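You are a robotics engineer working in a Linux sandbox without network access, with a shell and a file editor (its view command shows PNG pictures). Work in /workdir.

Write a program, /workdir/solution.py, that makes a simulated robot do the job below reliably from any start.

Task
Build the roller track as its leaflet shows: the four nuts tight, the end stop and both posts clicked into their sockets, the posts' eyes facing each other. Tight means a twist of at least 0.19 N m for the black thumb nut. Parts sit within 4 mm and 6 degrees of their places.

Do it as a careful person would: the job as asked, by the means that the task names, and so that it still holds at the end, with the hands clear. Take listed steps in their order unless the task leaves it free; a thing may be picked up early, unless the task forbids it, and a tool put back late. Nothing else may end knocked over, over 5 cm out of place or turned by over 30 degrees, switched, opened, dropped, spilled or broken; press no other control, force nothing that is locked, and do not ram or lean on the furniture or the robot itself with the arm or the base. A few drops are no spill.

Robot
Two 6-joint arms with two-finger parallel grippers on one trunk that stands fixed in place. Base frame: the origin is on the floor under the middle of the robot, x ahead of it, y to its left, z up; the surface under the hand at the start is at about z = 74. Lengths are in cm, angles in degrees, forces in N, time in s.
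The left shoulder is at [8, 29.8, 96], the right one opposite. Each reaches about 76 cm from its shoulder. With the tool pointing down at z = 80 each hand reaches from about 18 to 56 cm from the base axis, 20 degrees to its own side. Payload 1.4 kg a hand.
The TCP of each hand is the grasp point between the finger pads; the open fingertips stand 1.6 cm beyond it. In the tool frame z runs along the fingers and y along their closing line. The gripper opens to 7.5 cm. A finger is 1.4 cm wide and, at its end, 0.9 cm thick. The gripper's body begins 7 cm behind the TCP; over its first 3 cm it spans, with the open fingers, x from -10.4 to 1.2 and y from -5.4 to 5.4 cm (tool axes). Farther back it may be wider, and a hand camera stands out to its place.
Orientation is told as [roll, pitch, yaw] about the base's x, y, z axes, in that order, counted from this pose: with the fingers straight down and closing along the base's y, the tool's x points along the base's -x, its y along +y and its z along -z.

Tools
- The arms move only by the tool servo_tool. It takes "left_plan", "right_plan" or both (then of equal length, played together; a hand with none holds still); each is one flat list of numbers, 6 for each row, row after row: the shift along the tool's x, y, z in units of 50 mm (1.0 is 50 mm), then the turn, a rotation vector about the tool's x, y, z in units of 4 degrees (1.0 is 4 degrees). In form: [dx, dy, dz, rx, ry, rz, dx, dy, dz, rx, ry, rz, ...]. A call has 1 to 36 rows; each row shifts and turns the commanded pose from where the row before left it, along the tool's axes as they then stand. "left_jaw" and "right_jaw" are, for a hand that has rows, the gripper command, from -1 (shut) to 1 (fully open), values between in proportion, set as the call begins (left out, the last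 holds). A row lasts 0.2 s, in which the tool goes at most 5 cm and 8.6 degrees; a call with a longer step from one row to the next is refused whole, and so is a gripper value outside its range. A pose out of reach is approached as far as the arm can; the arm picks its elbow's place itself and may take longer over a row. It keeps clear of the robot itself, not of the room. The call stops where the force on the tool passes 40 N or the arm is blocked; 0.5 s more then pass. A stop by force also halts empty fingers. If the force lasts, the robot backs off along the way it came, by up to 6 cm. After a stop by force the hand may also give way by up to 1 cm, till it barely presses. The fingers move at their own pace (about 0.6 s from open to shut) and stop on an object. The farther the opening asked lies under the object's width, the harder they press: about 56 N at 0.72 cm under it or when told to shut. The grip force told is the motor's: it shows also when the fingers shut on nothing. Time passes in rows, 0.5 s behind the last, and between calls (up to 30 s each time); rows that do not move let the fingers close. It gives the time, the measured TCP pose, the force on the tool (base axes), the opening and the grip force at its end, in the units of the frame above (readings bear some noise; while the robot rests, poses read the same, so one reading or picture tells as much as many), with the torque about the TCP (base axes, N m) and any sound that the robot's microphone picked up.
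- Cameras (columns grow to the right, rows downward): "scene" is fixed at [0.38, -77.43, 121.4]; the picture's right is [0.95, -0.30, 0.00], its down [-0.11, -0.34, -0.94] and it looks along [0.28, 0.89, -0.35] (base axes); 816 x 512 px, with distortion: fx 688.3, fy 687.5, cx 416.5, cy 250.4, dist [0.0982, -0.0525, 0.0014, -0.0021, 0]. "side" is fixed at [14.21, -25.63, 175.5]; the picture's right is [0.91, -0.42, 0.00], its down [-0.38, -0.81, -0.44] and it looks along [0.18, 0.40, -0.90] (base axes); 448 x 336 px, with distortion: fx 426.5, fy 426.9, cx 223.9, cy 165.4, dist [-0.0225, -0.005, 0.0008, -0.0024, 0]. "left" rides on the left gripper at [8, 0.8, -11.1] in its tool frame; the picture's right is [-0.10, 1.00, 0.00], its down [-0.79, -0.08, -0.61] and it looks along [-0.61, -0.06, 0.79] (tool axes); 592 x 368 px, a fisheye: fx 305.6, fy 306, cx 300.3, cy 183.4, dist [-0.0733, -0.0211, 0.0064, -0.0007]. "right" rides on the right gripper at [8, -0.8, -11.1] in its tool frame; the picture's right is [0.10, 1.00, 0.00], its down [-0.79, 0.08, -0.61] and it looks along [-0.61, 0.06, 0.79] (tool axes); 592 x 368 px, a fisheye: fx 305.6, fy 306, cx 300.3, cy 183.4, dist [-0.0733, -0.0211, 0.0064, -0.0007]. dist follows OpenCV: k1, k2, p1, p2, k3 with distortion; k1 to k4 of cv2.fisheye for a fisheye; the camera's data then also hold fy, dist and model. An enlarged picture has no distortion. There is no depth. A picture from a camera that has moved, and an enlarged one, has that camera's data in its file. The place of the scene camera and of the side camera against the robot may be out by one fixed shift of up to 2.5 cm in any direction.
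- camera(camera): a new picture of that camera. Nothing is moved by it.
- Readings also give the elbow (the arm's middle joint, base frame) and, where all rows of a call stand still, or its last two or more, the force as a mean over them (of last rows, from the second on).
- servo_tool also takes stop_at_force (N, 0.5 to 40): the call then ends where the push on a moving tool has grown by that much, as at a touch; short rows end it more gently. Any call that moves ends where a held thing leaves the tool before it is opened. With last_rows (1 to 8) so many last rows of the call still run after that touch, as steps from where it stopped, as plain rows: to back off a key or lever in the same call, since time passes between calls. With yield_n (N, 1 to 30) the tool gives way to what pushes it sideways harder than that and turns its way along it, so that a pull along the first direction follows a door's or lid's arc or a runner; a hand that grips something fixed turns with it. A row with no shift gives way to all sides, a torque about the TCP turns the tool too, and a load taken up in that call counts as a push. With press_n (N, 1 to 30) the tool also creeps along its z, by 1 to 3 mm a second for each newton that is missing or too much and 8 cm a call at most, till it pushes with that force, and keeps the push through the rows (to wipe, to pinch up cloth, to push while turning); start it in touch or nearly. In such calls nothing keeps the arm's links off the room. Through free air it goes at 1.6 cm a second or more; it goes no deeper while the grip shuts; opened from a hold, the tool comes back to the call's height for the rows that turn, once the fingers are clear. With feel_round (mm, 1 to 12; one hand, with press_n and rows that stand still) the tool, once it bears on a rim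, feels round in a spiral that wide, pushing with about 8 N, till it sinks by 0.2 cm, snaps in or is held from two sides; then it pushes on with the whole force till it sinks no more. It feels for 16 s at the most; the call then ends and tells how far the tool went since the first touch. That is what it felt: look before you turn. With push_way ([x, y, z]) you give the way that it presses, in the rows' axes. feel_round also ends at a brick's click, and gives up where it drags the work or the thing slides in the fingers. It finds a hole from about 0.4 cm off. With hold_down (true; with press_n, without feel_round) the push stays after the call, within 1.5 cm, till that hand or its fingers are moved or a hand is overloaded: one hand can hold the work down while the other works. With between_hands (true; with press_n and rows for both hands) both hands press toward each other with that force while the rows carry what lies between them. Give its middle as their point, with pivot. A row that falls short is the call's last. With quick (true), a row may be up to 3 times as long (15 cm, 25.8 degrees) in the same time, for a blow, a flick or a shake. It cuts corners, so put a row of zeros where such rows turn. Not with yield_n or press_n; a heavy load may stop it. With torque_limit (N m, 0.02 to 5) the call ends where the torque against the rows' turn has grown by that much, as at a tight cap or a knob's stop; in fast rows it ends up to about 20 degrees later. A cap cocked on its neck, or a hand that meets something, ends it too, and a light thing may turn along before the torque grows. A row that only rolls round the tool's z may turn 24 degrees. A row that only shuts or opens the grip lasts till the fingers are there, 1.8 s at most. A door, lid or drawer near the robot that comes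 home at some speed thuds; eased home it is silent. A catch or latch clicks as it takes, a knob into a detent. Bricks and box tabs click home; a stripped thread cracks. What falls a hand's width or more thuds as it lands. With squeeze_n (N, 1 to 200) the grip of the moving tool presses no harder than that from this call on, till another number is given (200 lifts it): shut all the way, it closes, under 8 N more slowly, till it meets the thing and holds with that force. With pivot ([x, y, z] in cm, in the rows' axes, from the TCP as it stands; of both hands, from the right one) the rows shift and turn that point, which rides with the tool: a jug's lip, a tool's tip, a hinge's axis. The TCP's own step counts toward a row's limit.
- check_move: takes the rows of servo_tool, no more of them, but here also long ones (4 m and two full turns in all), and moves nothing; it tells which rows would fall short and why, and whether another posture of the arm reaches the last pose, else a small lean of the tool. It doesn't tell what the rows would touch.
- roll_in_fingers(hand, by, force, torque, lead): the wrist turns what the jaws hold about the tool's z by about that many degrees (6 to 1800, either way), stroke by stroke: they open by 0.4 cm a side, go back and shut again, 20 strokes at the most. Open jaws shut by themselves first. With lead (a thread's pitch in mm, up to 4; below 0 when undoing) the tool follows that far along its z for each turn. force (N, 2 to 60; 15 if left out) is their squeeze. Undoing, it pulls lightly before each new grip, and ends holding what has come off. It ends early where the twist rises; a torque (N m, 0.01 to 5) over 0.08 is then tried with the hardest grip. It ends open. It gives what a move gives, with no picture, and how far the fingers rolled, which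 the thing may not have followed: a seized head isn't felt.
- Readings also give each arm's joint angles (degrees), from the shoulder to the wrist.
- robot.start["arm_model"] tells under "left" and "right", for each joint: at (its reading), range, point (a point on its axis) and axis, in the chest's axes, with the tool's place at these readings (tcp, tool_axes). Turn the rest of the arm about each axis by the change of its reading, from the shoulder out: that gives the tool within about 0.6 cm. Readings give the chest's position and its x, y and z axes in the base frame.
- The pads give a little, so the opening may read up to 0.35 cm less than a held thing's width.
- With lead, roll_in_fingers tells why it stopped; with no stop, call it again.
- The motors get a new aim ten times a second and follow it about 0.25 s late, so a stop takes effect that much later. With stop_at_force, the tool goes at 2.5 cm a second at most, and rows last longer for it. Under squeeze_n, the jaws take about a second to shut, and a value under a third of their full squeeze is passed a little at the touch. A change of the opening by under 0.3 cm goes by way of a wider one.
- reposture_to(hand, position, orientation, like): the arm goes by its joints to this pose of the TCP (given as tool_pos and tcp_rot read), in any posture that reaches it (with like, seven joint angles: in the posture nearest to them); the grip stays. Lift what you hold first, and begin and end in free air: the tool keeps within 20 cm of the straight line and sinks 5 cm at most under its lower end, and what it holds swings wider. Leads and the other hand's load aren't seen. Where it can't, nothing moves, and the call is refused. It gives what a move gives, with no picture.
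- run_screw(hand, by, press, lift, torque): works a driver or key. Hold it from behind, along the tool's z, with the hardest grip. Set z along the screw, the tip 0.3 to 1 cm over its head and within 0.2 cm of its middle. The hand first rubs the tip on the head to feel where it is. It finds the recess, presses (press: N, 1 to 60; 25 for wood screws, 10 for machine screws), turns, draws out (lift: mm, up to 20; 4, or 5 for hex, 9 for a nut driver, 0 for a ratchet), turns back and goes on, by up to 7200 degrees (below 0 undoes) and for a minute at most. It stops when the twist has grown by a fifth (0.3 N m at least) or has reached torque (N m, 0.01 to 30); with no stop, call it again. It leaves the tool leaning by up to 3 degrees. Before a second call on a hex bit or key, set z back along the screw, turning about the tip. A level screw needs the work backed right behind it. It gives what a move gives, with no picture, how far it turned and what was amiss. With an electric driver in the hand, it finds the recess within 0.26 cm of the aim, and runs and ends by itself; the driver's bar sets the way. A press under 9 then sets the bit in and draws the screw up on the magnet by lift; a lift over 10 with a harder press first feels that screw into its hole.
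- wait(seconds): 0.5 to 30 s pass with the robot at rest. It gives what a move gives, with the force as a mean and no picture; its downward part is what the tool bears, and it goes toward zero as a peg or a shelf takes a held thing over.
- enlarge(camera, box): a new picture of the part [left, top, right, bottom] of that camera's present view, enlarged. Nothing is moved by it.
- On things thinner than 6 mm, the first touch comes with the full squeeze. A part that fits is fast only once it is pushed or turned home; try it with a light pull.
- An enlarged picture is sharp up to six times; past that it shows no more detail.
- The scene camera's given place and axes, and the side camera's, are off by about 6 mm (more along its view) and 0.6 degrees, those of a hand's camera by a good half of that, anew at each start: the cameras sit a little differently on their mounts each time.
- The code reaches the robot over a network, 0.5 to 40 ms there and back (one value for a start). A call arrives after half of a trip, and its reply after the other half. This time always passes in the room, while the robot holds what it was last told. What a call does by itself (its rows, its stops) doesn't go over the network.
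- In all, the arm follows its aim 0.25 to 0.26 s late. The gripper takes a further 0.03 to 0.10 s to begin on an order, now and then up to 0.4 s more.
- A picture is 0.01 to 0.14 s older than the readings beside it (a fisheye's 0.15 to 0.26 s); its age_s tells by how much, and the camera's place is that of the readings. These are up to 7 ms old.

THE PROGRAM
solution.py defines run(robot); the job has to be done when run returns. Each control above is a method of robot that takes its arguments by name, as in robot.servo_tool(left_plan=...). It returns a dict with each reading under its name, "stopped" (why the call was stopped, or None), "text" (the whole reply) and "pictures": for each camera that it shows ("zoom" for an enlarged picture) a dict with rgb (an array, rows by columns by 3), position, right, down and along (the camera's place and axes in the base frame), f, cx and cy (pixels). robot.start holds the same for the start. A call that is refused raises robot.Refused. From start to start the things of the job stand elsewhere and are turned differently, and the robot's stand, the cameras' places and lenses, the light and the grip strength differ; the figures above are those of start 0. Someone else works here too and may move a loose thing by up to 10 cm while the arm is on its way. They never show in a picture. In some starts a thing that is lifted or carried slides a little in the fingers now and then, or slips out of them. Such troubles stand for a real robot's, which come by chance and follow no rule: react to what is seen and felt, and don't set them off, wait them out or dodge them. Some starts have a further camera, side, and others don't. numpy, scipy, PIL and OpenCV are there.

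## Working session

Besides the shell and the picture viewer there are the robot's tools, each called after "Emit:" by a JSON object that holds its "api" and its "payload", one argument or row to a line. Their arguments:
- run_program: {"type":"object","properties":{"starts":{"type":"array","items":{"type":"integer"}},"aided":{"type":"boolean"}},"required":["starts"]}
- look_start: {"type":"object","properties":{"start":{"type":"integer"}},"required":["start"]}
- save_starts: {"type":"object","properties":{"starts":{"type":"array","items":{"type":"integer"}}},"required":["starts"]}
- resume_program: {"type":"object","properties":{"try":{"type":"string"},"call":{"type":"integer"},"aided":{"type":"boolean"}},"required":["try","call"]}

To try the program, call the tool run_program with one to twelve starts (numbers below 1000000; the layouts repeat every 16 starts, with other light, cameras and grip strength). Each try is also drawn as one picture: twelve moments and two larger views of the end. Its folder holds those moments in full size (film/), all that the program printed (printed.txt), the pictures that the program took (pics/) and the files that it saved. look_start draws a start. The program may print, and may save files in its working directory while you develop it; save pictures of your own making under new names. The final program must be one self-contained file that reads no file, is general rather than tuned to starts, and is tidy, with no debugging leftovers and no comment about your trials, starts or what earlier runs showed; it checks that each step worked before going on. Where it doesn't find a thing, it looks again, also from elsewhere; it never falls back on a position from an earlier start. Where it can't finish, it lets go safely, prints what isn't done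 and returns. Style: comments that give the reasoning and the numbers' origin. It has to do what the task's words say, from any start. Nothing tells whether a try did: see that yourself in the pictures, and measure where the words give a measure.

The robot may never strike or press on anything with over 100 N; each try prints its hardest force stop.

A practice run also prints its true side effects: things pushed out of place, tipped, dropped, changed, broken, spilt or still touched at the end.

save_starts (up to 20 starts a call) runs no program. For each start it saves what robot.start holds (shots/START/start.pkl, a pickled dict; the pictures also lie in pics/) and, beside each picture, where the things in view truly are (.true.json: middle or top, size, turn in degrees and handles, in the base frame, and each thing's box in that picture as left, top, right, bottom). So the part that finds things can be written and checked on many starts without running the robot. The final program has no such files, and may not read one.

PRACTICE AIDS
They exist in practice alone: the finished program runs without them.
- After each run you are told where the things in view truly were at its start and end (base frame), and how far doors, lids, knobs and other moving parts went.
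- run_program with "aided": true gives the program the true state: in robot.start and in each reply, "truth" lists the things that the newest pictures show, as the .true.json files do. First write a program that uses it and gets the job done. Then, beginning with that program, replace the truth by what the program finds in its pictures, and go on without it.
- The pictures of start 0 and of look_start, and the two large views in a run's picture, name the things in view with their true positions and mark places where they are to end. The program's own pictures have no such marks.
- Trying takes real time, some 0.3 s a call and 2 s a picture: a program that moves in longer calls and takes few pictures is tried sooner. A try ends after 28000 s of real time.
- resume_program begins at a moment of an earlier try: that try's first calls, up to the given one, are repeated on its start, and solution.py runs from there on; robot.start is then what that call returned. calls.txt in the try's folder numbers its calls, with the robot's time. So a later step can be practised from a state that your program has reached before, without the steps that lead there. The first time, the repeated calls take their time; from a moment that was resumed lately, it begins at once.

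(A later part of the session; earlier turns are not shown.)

Emit:
{"api": "run_program", "payload": {
  "starts": [60,61,62,65,66,67,68,69,71,72]
}}

```text
start 60: the program ran to its end; ended at 830 s after 380 calls; force stops 0; side effects: none; picture: runs/036_start60/film.png
truly, at the start (base frame, cm): track bed middle [32.6, 13.9, 77.9], turned -88.0 degrees; notched side plate middle [48.6, 20.2, 77.1], turned -72.0 degrees; guide rail middle [52.9, -6.2, 74.6], turned -88.0 degrees; notched side plate middle [53.6, 21.8, 77.1], turned -72.0 degrees; guide rail middle [57.6, -15.4, 74.6], turned -93.0 degrees; track roller middle [27.9, -3.7, 76.0], turned -88.0 degrees; track roller middle [28.1, -7.3, 76.0], turned -88.0 degrees; track roller middle [28.2, -10.9, 76.0], turned -88.0 degrees; track roller middle [28.3, -14.5, 76.0], turned -88.0 degrees; track roller middle [28.4, -18.1, 76.0], turned -88.0 degrees; black thumb nut middle [47.4, -11.1, 74.7], turned -150.0 degrees; black thumb nut middle [36.7, -12.3, 74.7], turned -108.0 degrees; black thumb nut middle [45.3, 5.6, 74.7], turned -164.0 degrees; black thumb nut middle [42.5, -22.5, 74.7], turned -87.0 degrees; light sender middle [48.2, -6.1, 78.2], turned -102.0 degrees; reflector post middle [42.1, -7.2, 78.2], turned 137.0 degrees
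truly, at the end (base frame, cm): track bed middle [32.6, 13.9, 77.9], turned -88.0 degrees; notched side plate middle [36.1, 14.1, 77.3], turned -88.0 degrees; guide rail middle [36.2, 14.0, 80.2], turned -88.0 degrees; notched side plate middle [28.9, 13.9, 77.3], turned -88.0 degrees; guide rail middle [28.9, 13.8, 80.2], turned -88.0 degrees; track roller middle [32.2, 21.2, 78.4], turned -88.0 degrees; track roller middle [32.6, 17.6, 78.4], turned -88.0 degrees; track roller middle [32.5, 14.0, 78.4], turned -88.0 degrees; track roller middle [32.7, 10.5, 78.4], turned -88.0 degrees; track roller middle [32.7, 6.8, 78.4], turned -88.0 degrees; black thumb nut middle [47.4, -11.1, 74.7], turned -150.0 degrees; black thumb nut middle [36.7, -12.3, 74.7], turned -108.0 degrees; black thumb nut middle [45.3, 5.6, 74.7], turned -164.0 degrees; black thumb nut middle [26.1, 19.7, 75.7], turned 147.0 degrees; light sender middle [48.2, -6.1, 78.2], turned -102.0 degrees; reflector post middle [42.1, -7.2, 78.2], turned 137.0 degrees
Trouble: the rail does not show where it was

start 61: the program ran to its end; ended at 518 s after 272 calls; force stops 0; side effects: track nut2 is still touched; picture: runs/036_start61/film.png
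truly, at the start (base frame, cm): track bed middle [30.4, 8.3, 77.9], turned -90.0 degrees; notched side plate middle [42.0, 17.1, 77.1], turned -91.0 degrees; guide rail middle [52.2, -17.0, 74.6], turned -83.0 degrees; notched side plate middle [47.2, 17.0, 77.1], turned -91.0 degrees; guide rail middle [57.8, -13.9, 74.6], turned -90.0 degrees; track roller middle [28.2, -9.7, 76.0], turned -90.0 degrees; track roller middle [28.2, -13.3, 76.0], turned -90.0 degrees; track roller middle [28.2, -16.9, 76.0], turned -90.0 degrees; track roller middle [28.2, -20.5, 76.0], turned -90.0 degrees; track roller middle [28.2, -24.1, 76.0], turned -90.0 degrees; black thumb nut middle [55.9, 6.8, 74.7], turned -2.0 degrees; black thumb nut middle [38.8, -7.8, 74.7], turned 50.0 degrees; black thumb nut middle [44.2, -28.9, 74.7], turned 64.0 degrees; black thumb nut middle [27.2, -29.7, 74.7], turned 50.0 degrees; light sender middle [55.6, 14.1, 78.2], turned 48.0 degrees; reflector post middle [37.3, -29.0, 78.2], turned 59.0 degrees
truly, at the end (base frame, cm): track bed middle [30.4, 8.3, 77.9], turned -90.0 degrees; notched side plate middle [34.0, 8.4, 77.3], turned 90.0 degrees; guide rail middle [33.9, 8.3, 80.2], turned -90.0 degrees; notched side plate middle [26.8, 8.4, 77.3], turned 90.0 degrees; guide rail middle [26.7, 8.3, 80.2], turned 90.0 degrees; track roller middle [30.4, 15.7, 78.4], turned -91.0 degrees; track roller middle [30.4, 12.0, 78.4], turned 90.0 degrees; track roller middle [30.2, 8.4, 78.4], turned 90.0 degrees; track roller middle [30.2, 4.9, 78.4], turned 89.0 degrees; track roller middle [30.5, 1.2, 78.4], turned -90.0 degrees; black thumb nut middle [55.9, 6.8, 74.7], turned -2.0 degrees; black thumb nut middle [38.8, -7.8, 74.7],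 turned 50.0 degrees; black thumb nut middle [26.5, -29.7, 85.5], turned 176.0 degrees; black thumb nut middle [27.2, -29.7, 74.7], turned 50.0 degrees; light sender middle [55.6, 14.1, 78.2], turned 48.0 degrees; reflector post middle [37.3, -29.0, 78.2], turned 59.0 degrees

start 62: the program ran to its end; ended at 521 s after 285 calls; force stops 0; side effects: track nut2 is still touched; picture: runs/036_start62/film.png
truly, at the start (base frame, cm): track bed middle [43.9, 24.3, 77.9], turned -89.0 degrees; notched side plate middle [56.4, 27.2, 77.1], turned -94.0 degrees; guide rail middle [59.6, -3.0, 74.6], turned -90.0 degrees; notched side plate middle [61.5, 26.8, 77.1], turned -94.0 degrees; guide rail middle [66.0, -0.2, 74.6], turned -83.0 degrees; track roller middle [39.3, 6.5, 76.0], turned -90.0 degrees; track roller middle [39.3, 2.9, 76.0], turned -90.0 degrees; track roller middle [39.3, -0.7, 76.0], turned -90.0 degrees; track roller middle [39.3, -4.3, 76.0], turned -90.0 degrees; track roller middle [39.3, -7.9, 76.0], turned -90.0 degrees; black thumb nut middle [57.3, 13.1, 74.7], turned -77.0 degrees; black thumb nut middle [39.7, -13.6, 74.7], turned -155.0 degrees; black thumb nut middle [47.3, -11.8, 74.7], turned -28.0 degrees; black thumb nut middle [54.6, 5.4, 74.7], turned -145.0 degrees; light sender middle [66.9, 36.2, 78.2], turned -24.0 degrees; reflector post middle [47.1, -4.4, 78.2], turned -9.0 degrees
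truly, at the end (base frame, cm): track bed middle [43.9, 24.3, 77.9], turned -89.0 degrees; notched side plate middle [47.5, 24.5, 77.3], turned 91.0 degrees; guide rail middle [47.5, 24.4, 80.2], turned -89.0 degrees; notched side plate middle [40.3, 24.4, 77.3], turned 91.0 degrees; guide rail middle [40.3, 24.2, 80.2], turned -89.0 degrees; track roller middle [43.7, 31.6, 78.4], turned -90.0 degrees; track roller middle [43.8, 28.0, 78.4], turned -89.0 degrees; track roller middle [43.7, 24.4, 78.4], turned -89.0 degrees; track roller middle [44.0, 20.8, 78.4], turned -89.0 degrees; track roller middle [44.0, 17.2, 78.4], turned -89.0 degrees; black thumb nut middle [57.5, 13.1, 74.7], turned -77.0 degrees; black thumb nut middle [39.7, -13.6, 74.7], turned -155.0 degrees; black thumb nut middle [36.5, -35.7, 103.2], turned 133.0 degrees; black thumb nut middle [54.6, 5.4, 74.7], turned -145.0 degrees; light sender middle [66.9, 36.2, 78.2], turned -24.0 degrees; reflector post middle [47.1, -4.4, 78.2], turned -9.0 degrees

start 65: the program ran to its end; ended at 762 s after 378 calls; force stops 0; side effects: track nut2 is still touched; picture: runs/036_start65/film.png
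truly, at the start (base frame, cm): track bed middle [43.9, 29.2, 77.9], turned -93.0 degrees; notched side plate middle [57.0, 21.1, 77.1], turned -91.0 degrees; guide rail middle [61.7, -4.5, 74.6], turned -91.0 degrees; notched side plate middle [62.2, 21.0, 77.1], turned -91.0 degrees; guide rail middle [67.2, -9.8, 74.6], turned -94.0 degrees; track roller middle [38.8, 2.6, 76.0], turned -83.0 degrees; track roller middle [39.2, -1.0, 76.0], turned -83.0 degrees; track roller middle [39.7, -4.5, 76.0], turned -83.0 degrees; track roller middle [40.1, -8.1, 76.0], turned -83.0 degrees; track roller middle [40.6, -11.7, 76.0], turned -83.0 degrees; black thumb nut middle [41.1, 11.2, 74.7], turned -69.0 degrees; black thumb nut middle [48.2, -11.5, 74.7], turned 85.0 degrees; black thumb nut middle [55.5, -16.2, 74.7], turned 92.0 degrees; black thumb nut middle [57.5, 2.1, 74.7], turned -31.0 degrees; light sender middle [48.3, -4.6, 78.2], turned 26.0 degrees; reflector post middle [68.8, 32.8, 78.2], turned 125.0 degrees
truly, at the end (base frame, cm): track bed middle [43.9, 29.2, 77.9], turned -93.0 degrees; notched side plate middle [47.5, 29.0, 77.3], turned 87.0 degrees; guide rail middle [47.4, 29.0, 80.2], turned 87.0 degrees; notched side plate middle [40.3, 29.4, 77.3], turned 87.0 degrees; guide rail middle [40.3, 29.5, 80.2], turned -93.0 degrees; track roller middle [44.3, 36.4, 78.4], turned -93.0 degrees; track roller middle [44.1, 32.8, 78.4], turned -93.0 degrees; track roller middle [43.8, 29.2, 78.4], turned -93.0 degrees; track roller middle [43.8, 25.6, 78.4], turned -93.0 degrees; track roller middle [43.3, 22.0, 78.4], turned -93.0 degrees; black thumb nut middle [44.6, 41.4, 75.7], turned 41.0 degrees; black thumb nut middle [48.2, -11.5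, 74.7], turned 85.0 degrees; black thumb nut middle [37.4, -35.0, 103.0], turned 162.0 degrees; black thumb nut middle [57.5, 2.1, 74.7], turned -31.0 degrees; light sender middle [48.3, -4.6, 78.2], turned 26.0 degrees; reflector post middle [68.8, 32.8, 78.2], turned 125.0 degrees

start 66: the program ran to its end; ended at 908 s after 398 calls; force stops 3, the hardest at 64 N; side effects: none; picture: runs/036_start66/film.png
truly, at the start (base frame, cm): track bed middle [33.9, 32.3, 77.9], turned -95.0 degrees; notched side plate middle [46.7, 31.0, 77.1], turned -90.0 degrees; guide rail middle [53.2, 2.1, 74.6], turned 93.0 degrees; notched side plate middle [51.9, 31.0, 77.1], turned -90.0 degrees; guide rail middle [58.2, 8.5, 74.6], turned -87.0 degrees; track roller middle [31.1, 12.6, 76.0], turned -91.0 degrees; track roller middle [31.1, 9.0, 76.0], turned -91.0 degrees; track roller middle [31.1, 5.4, 76.0], turned -91.0 degrees; track roller middle [31.0, 1.8, 76.0], turned -91.0 degrees; track roller middle [31.0, -1.8, 76.0], turned -91.0 degrees; black thumb nut middle [57.1, 28.2, 74.7], turned 37.0 degrees; black thumb nut middle [50.3, 44.9, 74.7], turned 158.0 degrees; black thumb nut middle [45.5, 4.1, 74.7], turned 36.0 degrees; black thumb nut middle [33.3, -7.6, 74.7], turned 103.0 degrees; light sender middle [56.7, 23.6, 78.2], turned 83.0 degrees; reflector post middle [42.4, 14.3, 78.2], turned -72.0 degrees
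truly, at the end (base frame, cm): track bed middle [33.9, 32.3, 77.9], turned -95.0 degrees; notched side plate middle [37.5, 32.1, 77.3], turned 85.0 degrees; guide rail middle [37.4, 32.0, 80.2], turned -95.0 degrees; notched side plate middle [30.2, 32.7, 77.3], turned 85.0 degrees; guide rail middle [30.3, 32.5, 80.2], turned -95.0 degrees; track roller middle [34.4, 39.5, 78.4], turned -95.0 degrees; track roller middle [34.0, 35.9, 78.4], turned -95.0 degrees; track roller middle [33.7, 32.4, 78.4], turned -95.0 degrees; track roller middle [33.4, 28.8, 78.4], turned -95.0 degrees; track roller middle [33.1, 25.2, 78.4], turned -94.0 degrees; black thumb nut middle [57.1, 28.2, 74.7], turned 37.0 degrees; black thumb nut middle [27.1, 24.6, 75.7], turned -176.0 degrees; black thumb nut middle [45.5, 4.1, 74.7], turned 36.0 degrees; black thumb nut middle [32.9, 21.7, 76.3], turned -14.0 degrees; light sender middle [56.7, 23.6, 78.2], turned 83.0 degrees; reflector post middle [42.4, 14.3, 78.2], turned -72.0 degrees

start 67: the program ran to its end; ended at 501 s after 276 calls; force stops 0; side effects: none; picture: runs/036_start67/film.png
truly, at the start (base frame, cm): track bed middle [34.3, 36.5, 77.9], turned 91.0 degrees; notched side plate middle [50.2, 37.5, 77.1], turned -108.0 degrees; guide rail middle [50.5, -10.6, 74.6], turned -2.0 degrees; notched side plate middle [55.1, 35.9, 77.1], turned -108.0 degrees; guide rail middle [54.7, 6.8, 74.6], turned 120.0 degrees; track roller middle [29.8, 12.2, 76.0], turned -93.0 degrees; track roller middle [29.7, 8.6, 76.0], turned -93.0 degrees; track roller middle [29.5, 5.0, 76.0], turned -93.0 degrees; track roller middle [29.3, 1.4, 76.0], turned -93.0 degrees; track roller middle [29.2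, -2.2, 76.0], turned -93.0 degrees; black thumb nut middle [58.4, 21.6, 74.7], turned 124.0 degrees; black thumb nut middle [20.4, 5.2, 74.7], turned -171.0 degrees; black thumb nut middle [22.4, 22.5, 74.7], turned -41.0 degrees; black thumb nut middle [22.5, -11.8, 74.7], turned -129.0 degrees; light sender middle [32.5, 19.0, 78.2], turned -160.0 degrees; reflector post middle [44.0, 20.0, 78.2], turned -4.0 degrees
truly, at the end (base frame, cm): track bed middle [34.3, 36.5, 77.9], turned 91.0 degrees; notched side plate middle [30.7, 36.3, 77.3], turned -89.0 degrees; guide rail middle [37.9, 36.5, 80.2], turned 91.0 degrees; notched side plate middle [37.9, 36.5, 77.3], turned -89.0 degrees; guide rail middle [30.7, 36.4, 80.2], turned -89.0 degrees; track roller middle [34.4, 29.2, 78.4], turned -89.0 degrees; track roller middle [34.3, 32.8, 78.4], turned -89.0 degrees; track roller middle [34.1, 36.4, 78.4], turned -89.0 degrees; track roller middle [34.0, 40.0, 78.4], turned -89.0 degrees; track roller middle [34.1, 43.6, 78.4], turned -89.0 degrees; black thumb nut middle [45.9, 23.4, 74.7], turned 93.0 degrees; black thumb nut middle [20.4, 5.2, 74.7], turned -171.0 degrees; black thumb nut middle [22.4, 22.5, 74.7], turned -41.0 degrees; black thumb nut middle [22.5, -11.8, 74.7], turned -129.0 degrees; light sender middle [32.5, 19.0, 78.2], turned -160.0 degrees; reflector post middle [44.0, 20.0, 78.2], turned -4.0 degrees

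start 68: the program ran to its end; ended at 772 s after 416 calls; force stops 0; side effects: track nut1 is still touched; picture: runs/036_start68/film.png
truly, at the start (base frame, cm): track bed middle [44.6, 27.1, 77.9], turned -90.0 degrees; notched side plate middle [59.2, 30.0, 77.1], turned -92.0 degrees; guide rail middle [62.9, 1.6, 74.6], turned -85.0 degrees; notched side plate middle [64.4, 29.8, 77.1], turned -92.0 degrees; guide rail middle [67.2, 1.0, 74.6], turned -90.0 degrees; track roller middle [42.4, 5.8, 76.0], turned -96.0 degrees; track roller middle [42.1, 2.2, 76.0], turned -96.0 degrees; track roller middle [41.7, -1.3, 76.0], turned -96.0 degrees; track roller middle [41.4, -4.9, 76.0], turned -96.0 degrees; track roller middle [41.0, -8.5, 76.0], turned -96.0 degrees; black thumb nut middle [32.0, 19.3, 74.7], turned 167.0 degrees; black thumb nut middle [31.9, -9.8, 74.7], turned -114.0 degrees; black thumb nut middle [55.5, 8.7, 74.7], turned -49.0 degrees; black thumb nut middle [45.4, -14.8, 74.7], turned -33.0 degrees; light sender middle [53.6, -7.6, 78.2], turned -113.0 degrees; reflector post middle [35.8, -14.8, 78.2], turned 65.0 degrees
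truly, at the end (base frame, cm): track bed middle [44.6, 27.1, 77.9], turned -90.0 degrees; notched side plate middle [48.2, 27.1, 77.3], turned 90.0 degrees; guide rail middle [48.2, 27.1, 80.2], turned -90.0 degrees; notched side plate middle [41.0, 27.1, 77.3], turned 90.0 degrees; guide rail middle [41.0, 27.1, 80.2], turned 90.0 degrees; track roller middle [44.5, 34.4, 78.4], turned -90.0 degrees; track roller middle [44.7, 30.8, 78.4], turned -90.0 degrees; track roller middle [44.4, 27.2, 78.4], turned -90.0 degrees; track roller middle [44.4, 23.6, 78.4], turned -90.0 degrees; track roller middle [44.4, 19.9, 78.4], turned -90.0 degrees; black thumb nut middle [44.4, 40.4, 75.1], turned -148.0 degrees; black thumb nut middle [47.0, -18.1, 85.7], turned -116.0 degrees; black thumb nut middle [55.5, 8.7, 74.7], turned -49.0 degrees; black thumb nut middle [45.4, -14.8, 74.7], turned -33.0 degrees; light sender middle [53.6, -7.6, 78.2], turned -113.0 degrees; reflector post middle [35.8, -14.8, 78.2], turned 65.0 degrees

start 69: the program ran to its end; ended at 903 s after 417 calls; force stops 0; side effects: none; picture: runs/036_start69/film.png
truly, at the start (base frame, cm): track bed middle [43.3, 34.0, 77.9], turned -81.0 degrees; notched side plate middle [56.8, 24.9, 77.1], turned -92.0 degrees; guide rail middle [59.7, 0.3, 74.6], turned -74.0 degrees; notched side plate middle [62.0, 24.7, 77.1], turned -92.0 degrees; guide rail middle [68.0, 13.3, 74.6], turned 97.0 degrees; track roller middle [39.3, 6.5, 76.0], turned -90.0 degrees; track roller middle [39.3, 2.9, 76.0], turned -90.0 degrees; track roller middle [39.3, -0.7, 76.0], turned -90.0 degrees; track roller middle [39.3, -4.3, 76.0], turned -90.0 degrees; track roller middle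 [39.3, -7.9, 76.0], turned -90.0 degrees; black thumb nut middle [34.1, 13.2, 74.7], turned 100.0 degrees; black thumb nut middle [50.5, -14.1, 74.7], turned -140.0 degrees; black thumb nut middle [40.3, 12.4, 74.7], turned 127.0 degrees; black thumb nut middle [31.7, 5.0, 74.7], turned 135.0 degrees; light sender middle [48.5, -8.9, 78.2], turned -15.0 degrees; reflector post middle [67.1, -7.9, 78.2], turned -155.0 degrees
truly, at the end (base frame, cm): track bed middle [43.3, 34.0, 77.9], turned -81.0 degrees; notched side plate middle [46.9, 34.5, 77.3], turned 99.0 degrees; guide rail middle [46.9, 34.5, 80.2], turned -81.0 degrees; notched side plate middle [39.7, 33.4, 77.3], turned 99.0 degrees; guide rail middle [39.8, 33.4, 80.2], turned 99.0 degrees; track roller middle [42.2, 41.1, 78.4], turned -82.0 degrees; track roller middle [42.6, 37.5, 78.4], turned -81.0 degrees; track roller middle [43.2, 34.0, 78.4], turned -81.0 degrees; track roller middle [43.9, 30.4, 78.4], turned -81.0 degrees; track roller middle [44.2, 26.9, 78.4], turned -81.0 degrees; black thumb nut middle [34.6, 14.7, 74.7], turned 170.0 degrees; black thumb nut middle [50.5, -14.1, 74.7], turned -140.0 degrees; black thumb nut middle [40.3, 12.4, 74.7], turned 127.0 degrees; black thumb nut middle [42.1, 44.8, 75.7], turned -141.0 degrees; light sender middle [48.5, -8.9, 78.2], turned -15.0 degrees; reflector post middle [67.1, -7.9, 78.2], turned -155.0 degrees
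Trouble: the rail does not show where it was

start 71: the program ran to its end; ended at 908 s after 399 calls; force stops 0; side effects: none; picture: runs/036_start71/film.png
truly, at the start (base frame, cm): track bed middle [32.1, 19.2, 77.9], turned -85.0 degrees; notched side plate middle [45.1, 19.0, 77.1], turned -88.0 degrees; guide rail middle [52.2, -9.0, 74.6], turned -83.0 degrees; notched side plate middle [50.3, 19.2, 77.1], turned -88.0 degrees; guide rail middle [58.2, -6.2, 74.6], turned -84.0 degrees; track roller middle [26.8, -1.4, 76.0], turned -92.0 degrees; track roller middle [26.7, -5.0, 76.0], turned -92.0 degrees; track roller middle [26.6, -8.6, 76.0], turned -92.0 degrees; track roller middle [26.5, -12.2, 76.0], turned -92.0 degrees; track roller middle [26.3, -15.8, 76.0], turned -92.0 degrees; black thumb nut middle [55.9, 30.0, 74.7], turned -93.0 degrees; black thumb nut middle [38.1, 0.0, 74.7], turned -168.0 degrees; black thumb nut middle [34.6, -16.8, 74.7], turned 29.0 degrees; black thumb nut middle [45.3, -13.1, 74.7], turned 173.0 degrees; light sender middle [43.4, 2.0, 78.2], turned 156.0 degrees; reflector post middle [57.0, 11.5, 78.2], turned -95.0 degrees
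truly, at the end (base frame, cm): track bed middle [32.1, 19.2, 77.9], turned -85.0 degrees; notched side plate middle [35.6, 19.6, 77.3], turned 95.0 degrees; guide rail middle [35.6, 19.4, 80.2], turned 95.0 degrees; notched side plate middle [28.5, 18.9, 77.3], turned 95.0 degrees; guide rail middle [28.5, 18.9, 80.2], turned 95.0 degrees; track roller middle [31.3, 26.4, 78.4], turned -85.0 degrees; track roller middle [32.0, 19.3, 78.4], turned -85.0 degrees; track roller middle [32.3, 15.7, 78.4], turned -85.0 degrees; track roller middle [32.6, 12.1, 78.4], turned -85.0 degrees; track roller middle [31.7, 22.9, 78.4], turned 95.0 degrees; black thumb nut middle [55.9, 30.0, 74.7], turned -93.0 degrees; black thumb nut middle [38.1, 0.0, 74.7], turned -168.0 degrees; black thumb nut middle [33.2, 8.2, 76.0], turned 13.0 degrees; black thumb nut middle [45.3, -13.1, 74.7], turned 173.0 degrees; light sender middle [43.4, 2.0, 78.2], turned 156.0 degrees; reflector post middle [57.0, 11.5, 78.2], turned -95.0 degrees

start 72: the program ran to its end; ended at 775 s after 427 calls; force stops 0; side effects: track nut1 is still touched; picture: runs/036_start72/film.png
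truly, at the start (base frame, cm): track bed middle [29.9, 24.7, 77.9], turned -88.0 degrees; notched side plate middle [42.4, 25.9, 77.1], turned -93.0 degrees; guide rail middle [46.3, 0.7, 74.6], turned -89.0 degrees; notched side plate middle [47.5, 25.6, 77.1], turned -93.0 degrees; guide rail middle [53.7, -0.8, 74.6], turned -92.0 degrees; track roller middle [22.7, 6.2, 76.0], turned -93.0 degrees; track roller middle [22.5, 2.6, 76.0], turned -93.0 degrees; track roller middle [22.3, -0.9, 76.0], turned -93.0 degrees; track roller middle [22.1, -4.5, 76.0], turned -93.0 degrees; track roller middle [21.9, -8.1, 76.0], turned -93.0 degrees; black thumb nut middle [34.4, -11.3, 74.7], turned 138.0 degrees; black thumb nut middle [49.0, -17.6, 74.7], turned -68.0 degrees; black thumb nut middle [53.3, 26.2, 74.7], turned 145.0 degrees; black thumb nut middle [39.9, -1.7, 74.7], turned -27.0 degrees; light sender middle [33.9, -6.3, 78.2], turned -126.0 degrees; reflector post middle [33.6, 8.1, 78.2], turned 8.0 degrees
truly, at the end (base frame, cm): track bed middle [29.9, 24.7, 77.9], turned -88.0 degrees; notched side plate middle [33.5, 24.9, 77.3], turned 92.0 degrees; guide rail middle [33.5, 24.9, 80.2], turned -88.0 degrees; notched side plate middle [26.3, 24.7, 77.3], turned 92.0 degrees; guide rail middle [26.3, 24.6, 80.2], turned -88.0 degrees; track roller middle [29.6, 32.0, 78.4], turned -88.0 degrees; track roller middle [29.6, 28.4, 78.4], turned -88.0 degrees; track roller middle [29.8, 24.8, 78.4], turned -88.0 degrees; track roller middle [29.9, 21.2, 78.4], turned -88.0 degrees; track roller middle [30.1, 17.6, 78.4], turned -88.0 degrees; black thumb nut middle [34.4, -11.3, 74.7], turned 138.0 degrees; black thumb nut middle [37.1, -36.4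, 102.8], turned 1.0 degrees; black thumb nut middle [53.3, 26.2, 74.7], turned 145.0 degrees; black thumb nut middle [39.9, -1.7, 74.7], turned -27.0 degrees; light sender middle [39.9, -7.8, 78.2], turned -29.0 degrees; reflector post middle [39.4, 6.5, 78.2], turned 45.0 degrees
Trouble: the rail does not go in
```

```bash
cd /workdir; for s in 60 65 66 67; do echo "== $s"; sed -n '/CHECK rails/,$p' runs/036_start$s/log.txt | grep -v "miss\|  off\|grip \[\|^ *$" | cut -c1-330 | head -70; done
```

```text
== 60
[483.7 v115] CHECK rails cpu 162
[491.9 v116] locate nut [ 0.21 -0.08  0.09 -0.12  0.76 -0.  ] 0.78 210
[494.5 v117] locate nut [ 0.29 -0.03 -0.19 -0.05  0.16  0.  ] 0.70 331
[497.5 v117] down [ 0.07 -0.06  0.04 -0.06  0.22  0.38] [-1.8 -0.8 -0.2]
[499.4 v117] shut 2.38 52.90 [ 0.09 -0.06  0.1  -0.07  0.19  0.32]
[508.4 v118] DROP (-1.6040559787662385, -6)
[511.6 v118] CHECK na cpu 166
[524.7 v120] nut [(0.32, array([44. ,  6.7, 75.2])), (0.29, array([44.4,  6.5, 74. ])), (0.19, array([21.6,  5.3, 75.2])), (0.29, array([26.1, 15.6, 76.7])), (0.27, array([26.4, 14.7, 75.5])), (0.23, array([32.7,  4.1, 75.5]))]
[534.7 v121]   close [0.35 0.22]
[537.2 v122]   close [0.28 0.28]
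[540.1 v123]   close [0.29 0.29]
[556.5 v125] nut [(0.19, array([21.6,  5.3, 75.2])), (0.17, array([21.1,  4. , 75.2])), (0.14, array([21.8,  4.6, 75.4])), (0.19, array([38.9, 14.6, 76.7])), (0.18, array([40.3, 15.5, 76.7])), (0.09, array([56.2, 22.1, 76. ]))]
[574.7 v126]   close [0.12 0.09]
[578.0 v127]   close [0.08 0.25]
[594.9 v129] nut [(0.22, array([21.9, -0.2, 75.2])), (0.17, array([23.1,  3.5, 75.2])), (0.13, array([19.4, 15.1, 74. ])), (0.09, array([56.2, 22.1, 76. ])), (0.09, array([54.8, 21.8, 76. ])), (0.08, array([55.9, 22.2, 74.8]))]
[628.0 v130]   close [0.14 0.06]
[640.4 v132] lie [(115, 0, True), (107, 7, True), (55, 90, True), (128, 82, True), (89, 0, False), (88, 8, False)]
[640.4 v132] SOUGHT nut [28.08 14.79 77.09] 81.54
[640.4 v132] AT [-0.01 -4.59  2.42] 0.15
[640.4 v132] TROUBLE the nut cannot be brought to its seat from where it seems to be
[668.3 v134] nut [(0.38, array([23. ,  4.7, 75.2])), (0.36, array([27.4, 14.9, 77. ])), (0.35, array([44.1,  6.7, 75.2])), (0.27, array([26.2, 15.5, 76.7])), (0.25, array([26.5, 14.4, 75.5])), (0.23, array([32.2,  5.1, 76.7]))]
[679.0 v135]   close [0.26 0.11]
[682.0 v136]   close [0.38 0.4 ]
[685.1 v137]   close [0.17 0.09]
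[687.5 v138]   close [0.14 0.4 ]
[690.5 v139]   close [0.32 0.26]
[693.0 v140]   close [0.27 0.27]
[695.9 v141]   close [0.24 0.32]
[712.5 v143] nut [(0.41, array([27.3, 15.1, 77. ])), (0.27, array([21.9, -1. , 75.2])), (0.27, array([21.9, -2.7, 75.2])), (0.28, array([32.9,  3.9, 75.5])), (0.27, array([32.5,  5. , 76.7])), (0.23, array([33.1,  3.5, 76.7]))]
[743.1 v145] lie [(54, 0, True), (85, 8, True), (79, 90, True), (104, 85, True), (44, 0, False), (51, 18, False)]
[743.1 v145] SOUGHT nut [28.27 14.43 76.43] 84.52
[743.1 v145] AT [ 0.37 -4.42  1.76] 0.10
[743.1 v145] TROUBLE the nut cannot be brought to its seat from where it seems to be
[770.8 v147] nut [(0.39, array([27.6, 14.5, 76.4])), (0.29, array([44.1,  6.7, 75.2])), (0.28, array([21.6,  5.3, 75.2])), (0.24, array([26.5, 14.4, 75.5])), (0.22, array([32.2,  4.8, 76.7])), (0.22, array([33.4,  3.3, 76.7]))]
[781.4 v148]   close [0.51 0.51]
[787.5 v150] lie [(57, 0, True), (80, 4, True), (80, 90, True), (90, 84, True), (39, 0, False), (34, 11, False)]
[787.5 v150] SOUGHT nut [28.29 14.35 76.45] 83.87
[787.5 v150] AT [ 0.45 -4.4   1.79] 0.11
[787.5 v150] TROUBLE the nut cannot be brought to its seat from where it seems to be
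[812.8 v152] nut [(0.35, array([27.5, 14.3, 76.4])), (0.35, array([21.6,  5.3, 75.2])), (0.3, array([44.1,  6.7, 75.2])), (0.25, array([26.5, 14.3, 75.5])), (0.23, array([32.5,  4.1, 75.5])), (0.23, array([26.8, 15.6, 76.7]))]
[823.5 v153]   close [0.46 0.45]
[829.8 v155] lie [(64, 0, True), (84, 9, True), (77, 90, True), (87, 84, True), (43, 0, False), (33, 9, False)]
[829.8 v155] SOUGHT nut [28.28 14.1  76.49] 83.78
[829.8 v155] AT [ 0.7  -4.42  1.83] 0.11
[829.8 v155] TROUBLE the nut cannot be brought to its seat from where it seems to be
== 65
[549.0 v120] CHECK rails cpu 164
[559.5 v121] locate nut [ 0.01  0.11  0.09 -0.24  0.52  0.  ] 0.83 212
[562.1 v122] locate nut [-0.04 -0.06 -0.02 -0.02  0.06  0.  ] 0.76 332
[566.3 v122] down [ 0.09  0.05  0.05 -0.16  0.02 -0.64] [-0.2 -1.  -0.8]
[568.3 v122] shut 2.21 54.20 [-0.24  0.02 -0.11  0.03 -0.45 -0.76]
[577.7 v123] DROP (-10.8, -0.10969800668003055)
[580.9 v123] CHECK na cpu 171
[588.9 v125] nut [(0.17, array([50.3, 47.4, 75.4])), (0.17, array([57.8, 45.5, 74. ])), (0.16, array([47.9, 45.5, 75.2])), (0.56, array([44.2, 39.9, 74.9])), (0.32, array([44.2, 40. , 76.4])), (0.26, array([43.9, 37.3, 76.2]))]
[602.3 v127] lie [(334, 0, True), (288, 9, True), (80, 90, True), (64, 82, True), (256, 0, False), (222, 9, False)]
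[602.3 v127] SOUGHT nut [44.11 39.9  75.64] 0.22
[602.3 v127] AT [-10.82  -0.63   1.76] 1.00
[602.3 v127] PLAN nut left NoneType 7.58 0.00
[621.8 v128] locate nut [-0.01 -0.07 -0.   -0.65 -0.05  0.  ] 0.72 206
[628.4 v128] hook [ 0.33  0.2  -0.35 -0.61  0.7   0.27] [-2.8  1.9 12.3]
[631.2 v128] raked [ 0.51 -0.29  0.03  0.29  0.93  0.4 ] [-2.  -1.8 -0.3]
[640.5 v130] nut [(0.26, array([44.8, 42.2, 74. ])), (0.25, array([44.7, 42. , 75.4])), (0.22, array([44.9, 43.3, 75.2])), (0.53, array([44.6, 41.4, 74.9])), (0.37, array([44.6, 41.5, 76.4])), (0.27, array([50. , 40.2, 76.2]))]
[652.0 v131]   close [0.24 0.38]
[654.4 v132]   close [0.18 0.17]
[656.7 v133]   close [0.15 0.27]
[663.0 v135] lie [(343, 0, True), (291, 10, True), (108, 90, False), (123, 85, True), (256, 0, False), (207, 10, False)]
[663.0 v135] SOUGHT nut [44.59 41.42 75.69] 0.18
[663.0 v135] AT [-12.37  -0.25   1.82] 1.00
[663.0 v135] PLAN nut left NoneType 6.38 0.00
[680.2 v136] locate nut [-0.01 -0.07  0.07 -0.53  0.21 -0.  ] 0.86 206
[685.5 v136] hook [ 0.17  0.39 -0.29 -0.8   0.31  0.03] [-0.6  2.2  9.4]
[687.8 v136] raked [ 0.3   0.07 -0.06  0.51  0.52 -0.11] [-1.8 -1.7  1.2]
[697.1 v138] nut [(0.26, array([44.7, 42.3, 74. ])), (0.25, array([44.7, 42.4, 75.4])), (0.2, array([41.2, 42.4, 75.4])), (0.54, array([44.8, 41.6, 75. ])), (0.37, array([44.7, 41.6, 76.4])), (0.25, array([50.1, 40.4, 76.2]))]
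[707.4 v139]   close [0.44 0.4 ]
[713.6 v141] lie [(170, 0, True), (271, 9, True), (93, 90, True), (101, 77, True), (89, 0, False), (196, 12, False)]
[713.6 v141] SOUGHT nut [44.71 41.76 75.41] 8.62
[713.6 v141] AT [-12.72  -0.15   1.55] 0.99
[734.7 v142] locate nut [ 0.09 -0.17  0.01  0.06  0.55  0.  ] 0.78 205
[737.7 v143] locate nut [ 0.01  0.05  0.1   0.01  0.   -0.  ] 0.73 325
[740.4 v143] down [ 0.03 -0.02  0.    0.03 -0.13  0.39] [-3.1 -0.1  0.2]
[742.3 v143] shut 2.36 54.40 [-0.1   0.02  0.05 -0.02 -0.29  0.4 ]
[743.8 v144] TROUBLE a place is out of reach
[762.2 v145] Traceback (most recent call last):
  File "solution.py", line 2545, in run
    job.reach(plan,plan.grasp.pick,plan.grasp.opening); job.pick(plan)
    ~~~~~~~~~^^^^^^^^^^^^^^^^^^^^^^^^^^^^^^^^^^^^^^^^^
  File "solution.py", line 2034, in reach
    return self.find(plan.arm, plan.thing, True) < 1.5
           ~~~~~~~~~^^^^^^^^^^^^^^^^^^^^^^^^^^^^
  File "solution.py", line 1951, in find
    before, view = thing.bounds, arm.look(thing.bounds, 2.5 if rough or thing.holder else 1)
                                 ~~~~~~~~^^^^^^^^^^^^^^^^^^^^^^^^^^^^^^^^^^^^^^^^^^^^^^^^^^^
  File "solution.py", line 1047, in look
    return self.zoom(*middle, np.clip(np.r_[middle - low, high - middle].max(), 0.14, 0.85))
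           ~~~~~~~~~^^^^^^^^^^^^^^^^^^^^^^^^^^^^^^^^^^^^^^^^^^^^^^^^^^^^^^^^^^^^^^^^^^^^^^^^
  File "solution.py", line 1038, in zoom
    return View(self, self.robot.enlarge(camera=self.side, box=[int(round(b)) for b in frame])["pictures"]["zoom"])
  File "solution.py", line 2458, in _vinit
    _pk.dump(dict(side=arm.side,width=arm.width,pic={**picture,'rgb':None},fix=getattr(arm,'fix',np.eye(4)),other=[(a.pose,a.width,a.held and ts.index(a.held)) for a in getattr(_SC[0],'arms',[]) if a is not arm],told_mount=arm.told_mount,mount=arm.mount,offsets=arm.offsets,base=arm.base,told_base=arm.told_base,first=arm.first,er
                                                                                                                                              ~~~~~~~~^^^^^^^^
ValueError: <<run_path>.Thing object at 0x7fb9764c81b0> is not in list
== 66
[409.1 v107] CHECK rails cpu 122
[420.1 v108] locate nut [-0.07 -0.25  0.6  -0.17 -0.07  0.  ] 0.74 196
[422.7 v109] locate nut [-0.09 -0.24 -0.11  0.01 -0.07  0.  ] 0.68 289
[427.0 v109] down [ 0.06 -0.03 -0.06 -0.09  0.02  0.18] [ 0.2 -0.3  0.7]
[428.9 v109] shut 2.28 51.90 [ 0.07 -0.03 -0.02 -0.07  0.22  0.16]
[441.7 v110] DROP (10.661840298807745, -0.1652583125362289)
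[444.8 v110] CHECK na cpu 125
[452.6 v112] nut [(0.19, array([23.2, 19.7, 75.2])), (0.18, array([41.8, 16. , 75.2])), (0.16, array([26.3, 19.1, 75.2])), (0.28, array([38.6, 20.7, 76.2])), (0.28, array([41.2, 31.1, 76.7])), (0.28, array([33.1, 21.5, 75.5]))]
[465.6 v113]   close [0.17 0.22]
[468.7 v114]   close [0.27 0.32]
[471.9 v115]   close [0.32 0.31]
[487.4 v117] nut [(0.17, array([48.1, -7.3, 74. ])), (0.15, array([48.1, -7. , 75.4])), (0.15, array([21.7, 19.1, 75.2])), (0.26, array([27.9, 32.5, 76.7])), (0.25, array([40.3, 31.6, 75.5])), (0.25, array([27.7, 31.1, 76.7]))]
[513.3 v118]   close [0.27 0.33]
[516.2 v119]   close [0.25 0.25]
[519.0 v120]   close [0.38 0.24]
[525.4 v122] lie [(125, 0, True), (123, 9, True), (128, 90, True), (88, 81, True), (87, 0, False), (105, 11, False)]
[525.4 v122] SOUGHT nut [27.15 31.13 76.7 ] 89.82
[525.4 v122] AT [ 1.93 -6.7   2.71] 0.00
[525.4 v122] PLAN nut left NoneType 7.90 0.00
[542.1 v123] locate nut [-1.19  0.21  0.94 -0.12 -0.71 -0.06] 0.43 208
[542.1 v123] AT [ 0.75 -6.48  3.67] 0.02
[542.1 v123] PLAN nut left NoneType 7.24 0.00
[552.2 v124] locate nut [ 0.22  0.15  0.83  0.07 -0.41 -0.31] 0.44 208
[556.2 v124] hook [ 0.03 -0.02 -0.14  0.4  -0.17  0.2 ] [ 0.3 -0.1  0. ]
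[558.9 v124] raked [ 0.12 -0.02 -0.01  0.2  -0.    0.07] [ 2.5  0.4 -0.4]
[568.2 v126] nut [(0.2, array([41.3, 15.1, 74. ])), (0.16, array([34.9, 45.6, 75.2])), (0.14, array([21.1, 20.6, 75.2])), (0.31, array([27.6, 31.4, 76.7])), (0.24, array([27.5, 32.8, 75.5])), (0.23, array([28.8, 32.8, 76.7]))]
[581.1 v127]   close [0.33 0.24]
[583.6 v128]   close [0.29 0.29]
[586.0 v129]   close [0.23 0.22]
[600.8 v131] nut [(0.17, array([48.2, -7.2, 75.4])), (0.16, array([48.5, -7.3, 74. ])), (0.16, array([34.9, 45.6, 75.2])), (0.23, array([33.1, 22.1, 76.7])), (0.22, array([27.3, 40.1, 74.9])), (0.21, array([27.3, 40.2, 76.3]))]
[627.0 v132]   close [0.27 0.45]
[633.4 v134] lie [(127, 0, True), (145, 4, True), (150, 90, True), (203, 87, True), (88, 0, False), (147, 12, False)]
[633.4 v134] SOUGHT nut [32.25 23.8  76.37] 87.34
[633.4 v134] AT [ 8.76 -0.95  2.36] 0.05
[633.4 v134] PLAN nut left NoneType 12.79 15.00
[652.3 v135] locate nut [-0.92 -0.63  0.13 -0.05 -0.28  0.03] 0.72 48
[657.8 v135] hook [ 0.27 -0.13 -3.6   0.15  1.39 -0.18] [-1.1 -6.7 16.7]
[661.3 v135] raked [ 5.09 -0.34 -1.54 -0.23 14.84  3.37] [ 4.6 10.5 19.6]
[670.5 v137] nut [(0.18, array([21.3, 17.8, 75.2])), (0.17, array([21.6, 19.7, 75.2])), (0.16, array([31.4, 16.7, 75.2])), (0.31, array([32.7, 19.5, 76.7])), (0.23, array([32. , 21.8, 76.7])), (0.23, array([37.3, 18.7, 76.2]))]
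[683.0 v138]   close [0.2  0.35]
[685.5 v139]   close [0.05 0.25]
[688.2 v140]   close [0.04 0.17]
[703.8 v142] nut [(0.18, array([48.2, -7.3, 74. ])), (0.17, array([21.6, 19.7, 75.2])), (0.16, array([21.9, 19.2, 74. ])), (0.29, array([33.1, 21.4, 75.6])), (0.26, array([32.4, 20. , 76.7])), (0.24, array([32.7, 21.7, 76.7]))]
[732.0 v143]   close [0.32 0.32]
[734.3 v144]   close [0.27 0.28]
[736.9 v145]   close [0.28 0.38]
[743.4 v147] lie [(170, 0, True), (165, 5, True), (171, 90, True), (178, 86, True), (152, 0, False), (178, 4, False)]
[743.4 v147] SOUGHT nut [33.06 21.53 76.96] 3.51
[743.4 v147] AT [10.97  0.06  2.94] -1.00
[743.4 v147] PLAN nut left NoneType 6.51 0.00
[779.4 v148] locate nut [-0.24 -0.4   0.8  -0.22  0.21 -0.  ] 0.31 282
[779.4 v148] TROUBLE the nut does not show where it was
[787.2 v149] locate nut [ 0.35 -0.01  0.23 -0.04  0.38 -0.  ] 0.68 206
[789.9 v150] locate nut [ 0.04  0.17 -0.07  0.02  0.08 -0.  ] 0.59 329
[792.9 v150] down [0.02 0.08 0.04 0.11 0.21 0.01] [-3.5 -1.5  1.5]
[794.8 v150] shut 2.20 51.50 [-0.24  0.16  0.11  0.01  0.02  0.06]
[802.9 v151] DROP (2.5775352361903803, -6)
[806.2 v151] CHECK nb cpu 334
[811.8 v153] nut [(0.27, array([42.2, 15.8, 75.4])), (0.21, array([44.3, 36.7, 75.4])), (0.2, array([44. , 36.5, 74. ])), (0.38, array([27. , 26.1, 76.4])), (0.35, array([27. , 26.1, 74.9])), (0.28, array([27.7, 31.4, 76.7]))]
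[825.0 v154]   close [0.12 0.1 ]
[828.6 v155]   close [0.06 0.06]
[831.1 v156]   close [0.07 0.07]
[834.6 v157]   close [0.5 0.5]
[840.8 v159] lie [(226, 0, True), (179, 2, True), (75, 90, False), (122, 87, False), (275, 0, False), (260, 0, False)]
[840.8 v159] SOUGHT nut [27.08 25.94 75.67] 0.04
[840.8 v159] AT [ 7.09 -6.28  1.62] -1.00
[840.8 v159] PLAN nut left NoneType 8.85 0.00
[876.8 v160] locate nut [ 0.05  0.12  0.05  0.01  0.02 -0.  ] 0.52 266
[880.9 v160] hook [ 0.16 -0.62 -0.25  0.95  0.38  0.18] [-1.9 -1.2  9.2]
[885.0 v160] raked [ 0.02 -0.01 -0.09 -0.18  0.26  0.24] [-1.1  1.2  0.1]
== 67
[432.1 v112] CHECK rails cpu 141
[445.9 v113] locate nut [-0.    0.35  0.16 -0.43  0.27  0.  ] 0.75 187
[448.6 v114] locate nut [ 0.1  -0.2  -0.03 -0.01 -0.04  0.  ] 0.65 288
[455.6 v114] down [ 0.16  0.11  0.14 -0.34  0.44  0.21] [ 4.3 -0.7 -0.4]
[457.5 v114] shut 2.35 52.90 [ 0.01 -0.03  0.05 -0.04  0.2   0.11]
[462.9 v115] TROUBLE the nut slipped out of the fingers
[477.9 v115] TROUBLE the nut slipped out of the fingers
[490.2 v115] TROUBLE the nut slipped out of the fingers
[501.4 v116] Traceback (most recent call last):
  File "solution.py", line 2545, in run
    job.reach(plan,plan.grasp.pick,plan.grasp.opening); job.pick(plan)
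    ~~~~~~~~~^^^^^^^^^^^^^^^^^^^^^^^^^^^^^^^^^^^^^^^^^
  File "solution.py", line 2034, in reach
    return self.find(plan.arm, plan.thing, True) < 1.5
           ~~~~~~~~~^^^^^^^^^^^^^^^^^^^^^^^^^^^^
  File "solution.py", line 1951, in find
    before, view = thing.bounds, arm.look(thing.bounds, 2.5 if rough or thing.holder else 1)
                                 ~~~~~~~~^^^^^^^^^^^^^^^^^^^^^^^^^^^^^^^^^^^^^^^^^^^^^^^^^^^
  File "solution.py", line 1047, in look
    return self.zoom(*middle, np.clip(np.r_[middle - low, high - middle].max(), 0.14, 0.85))
           ~~~~~~~~~^^^^^^^^^^^^^^^^^^^^^^^^^^^^^^^^^^^^^^^^^^^^^^^^^^^^^^^^^^^^^^^^^^^^^^^^
  File "solution.py", line 1038, in zoom
    return View(self, self.robot.enlarge(camera=self.side, box=[int(round(b)) for b in frame])["pictures"]["zoom"])
  File "solution.py", line 2458, in _vinit
    _pk.dump(dict(side=arm.side,width=arm.width,pic={**picture,'rgb':None},fix=getattr(arm,'fix',np.eye(4)),other=[(a.pose,a.width,a.held and ts.index(a.held)) for a in getattr(_SC[0],'arms',[]) if a is not arm],told_mount=arm.told_mount,mount=arm.mount,offsets=arm.offsets,base=arm.base,told_base=arm.told_base,first=arm.first,er
                                                                                                                                              ~~~~~~~~^^^^^^^^
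ValueError: <<run_path>.Thing object at 0x7fceedf141b0> is not in list
```

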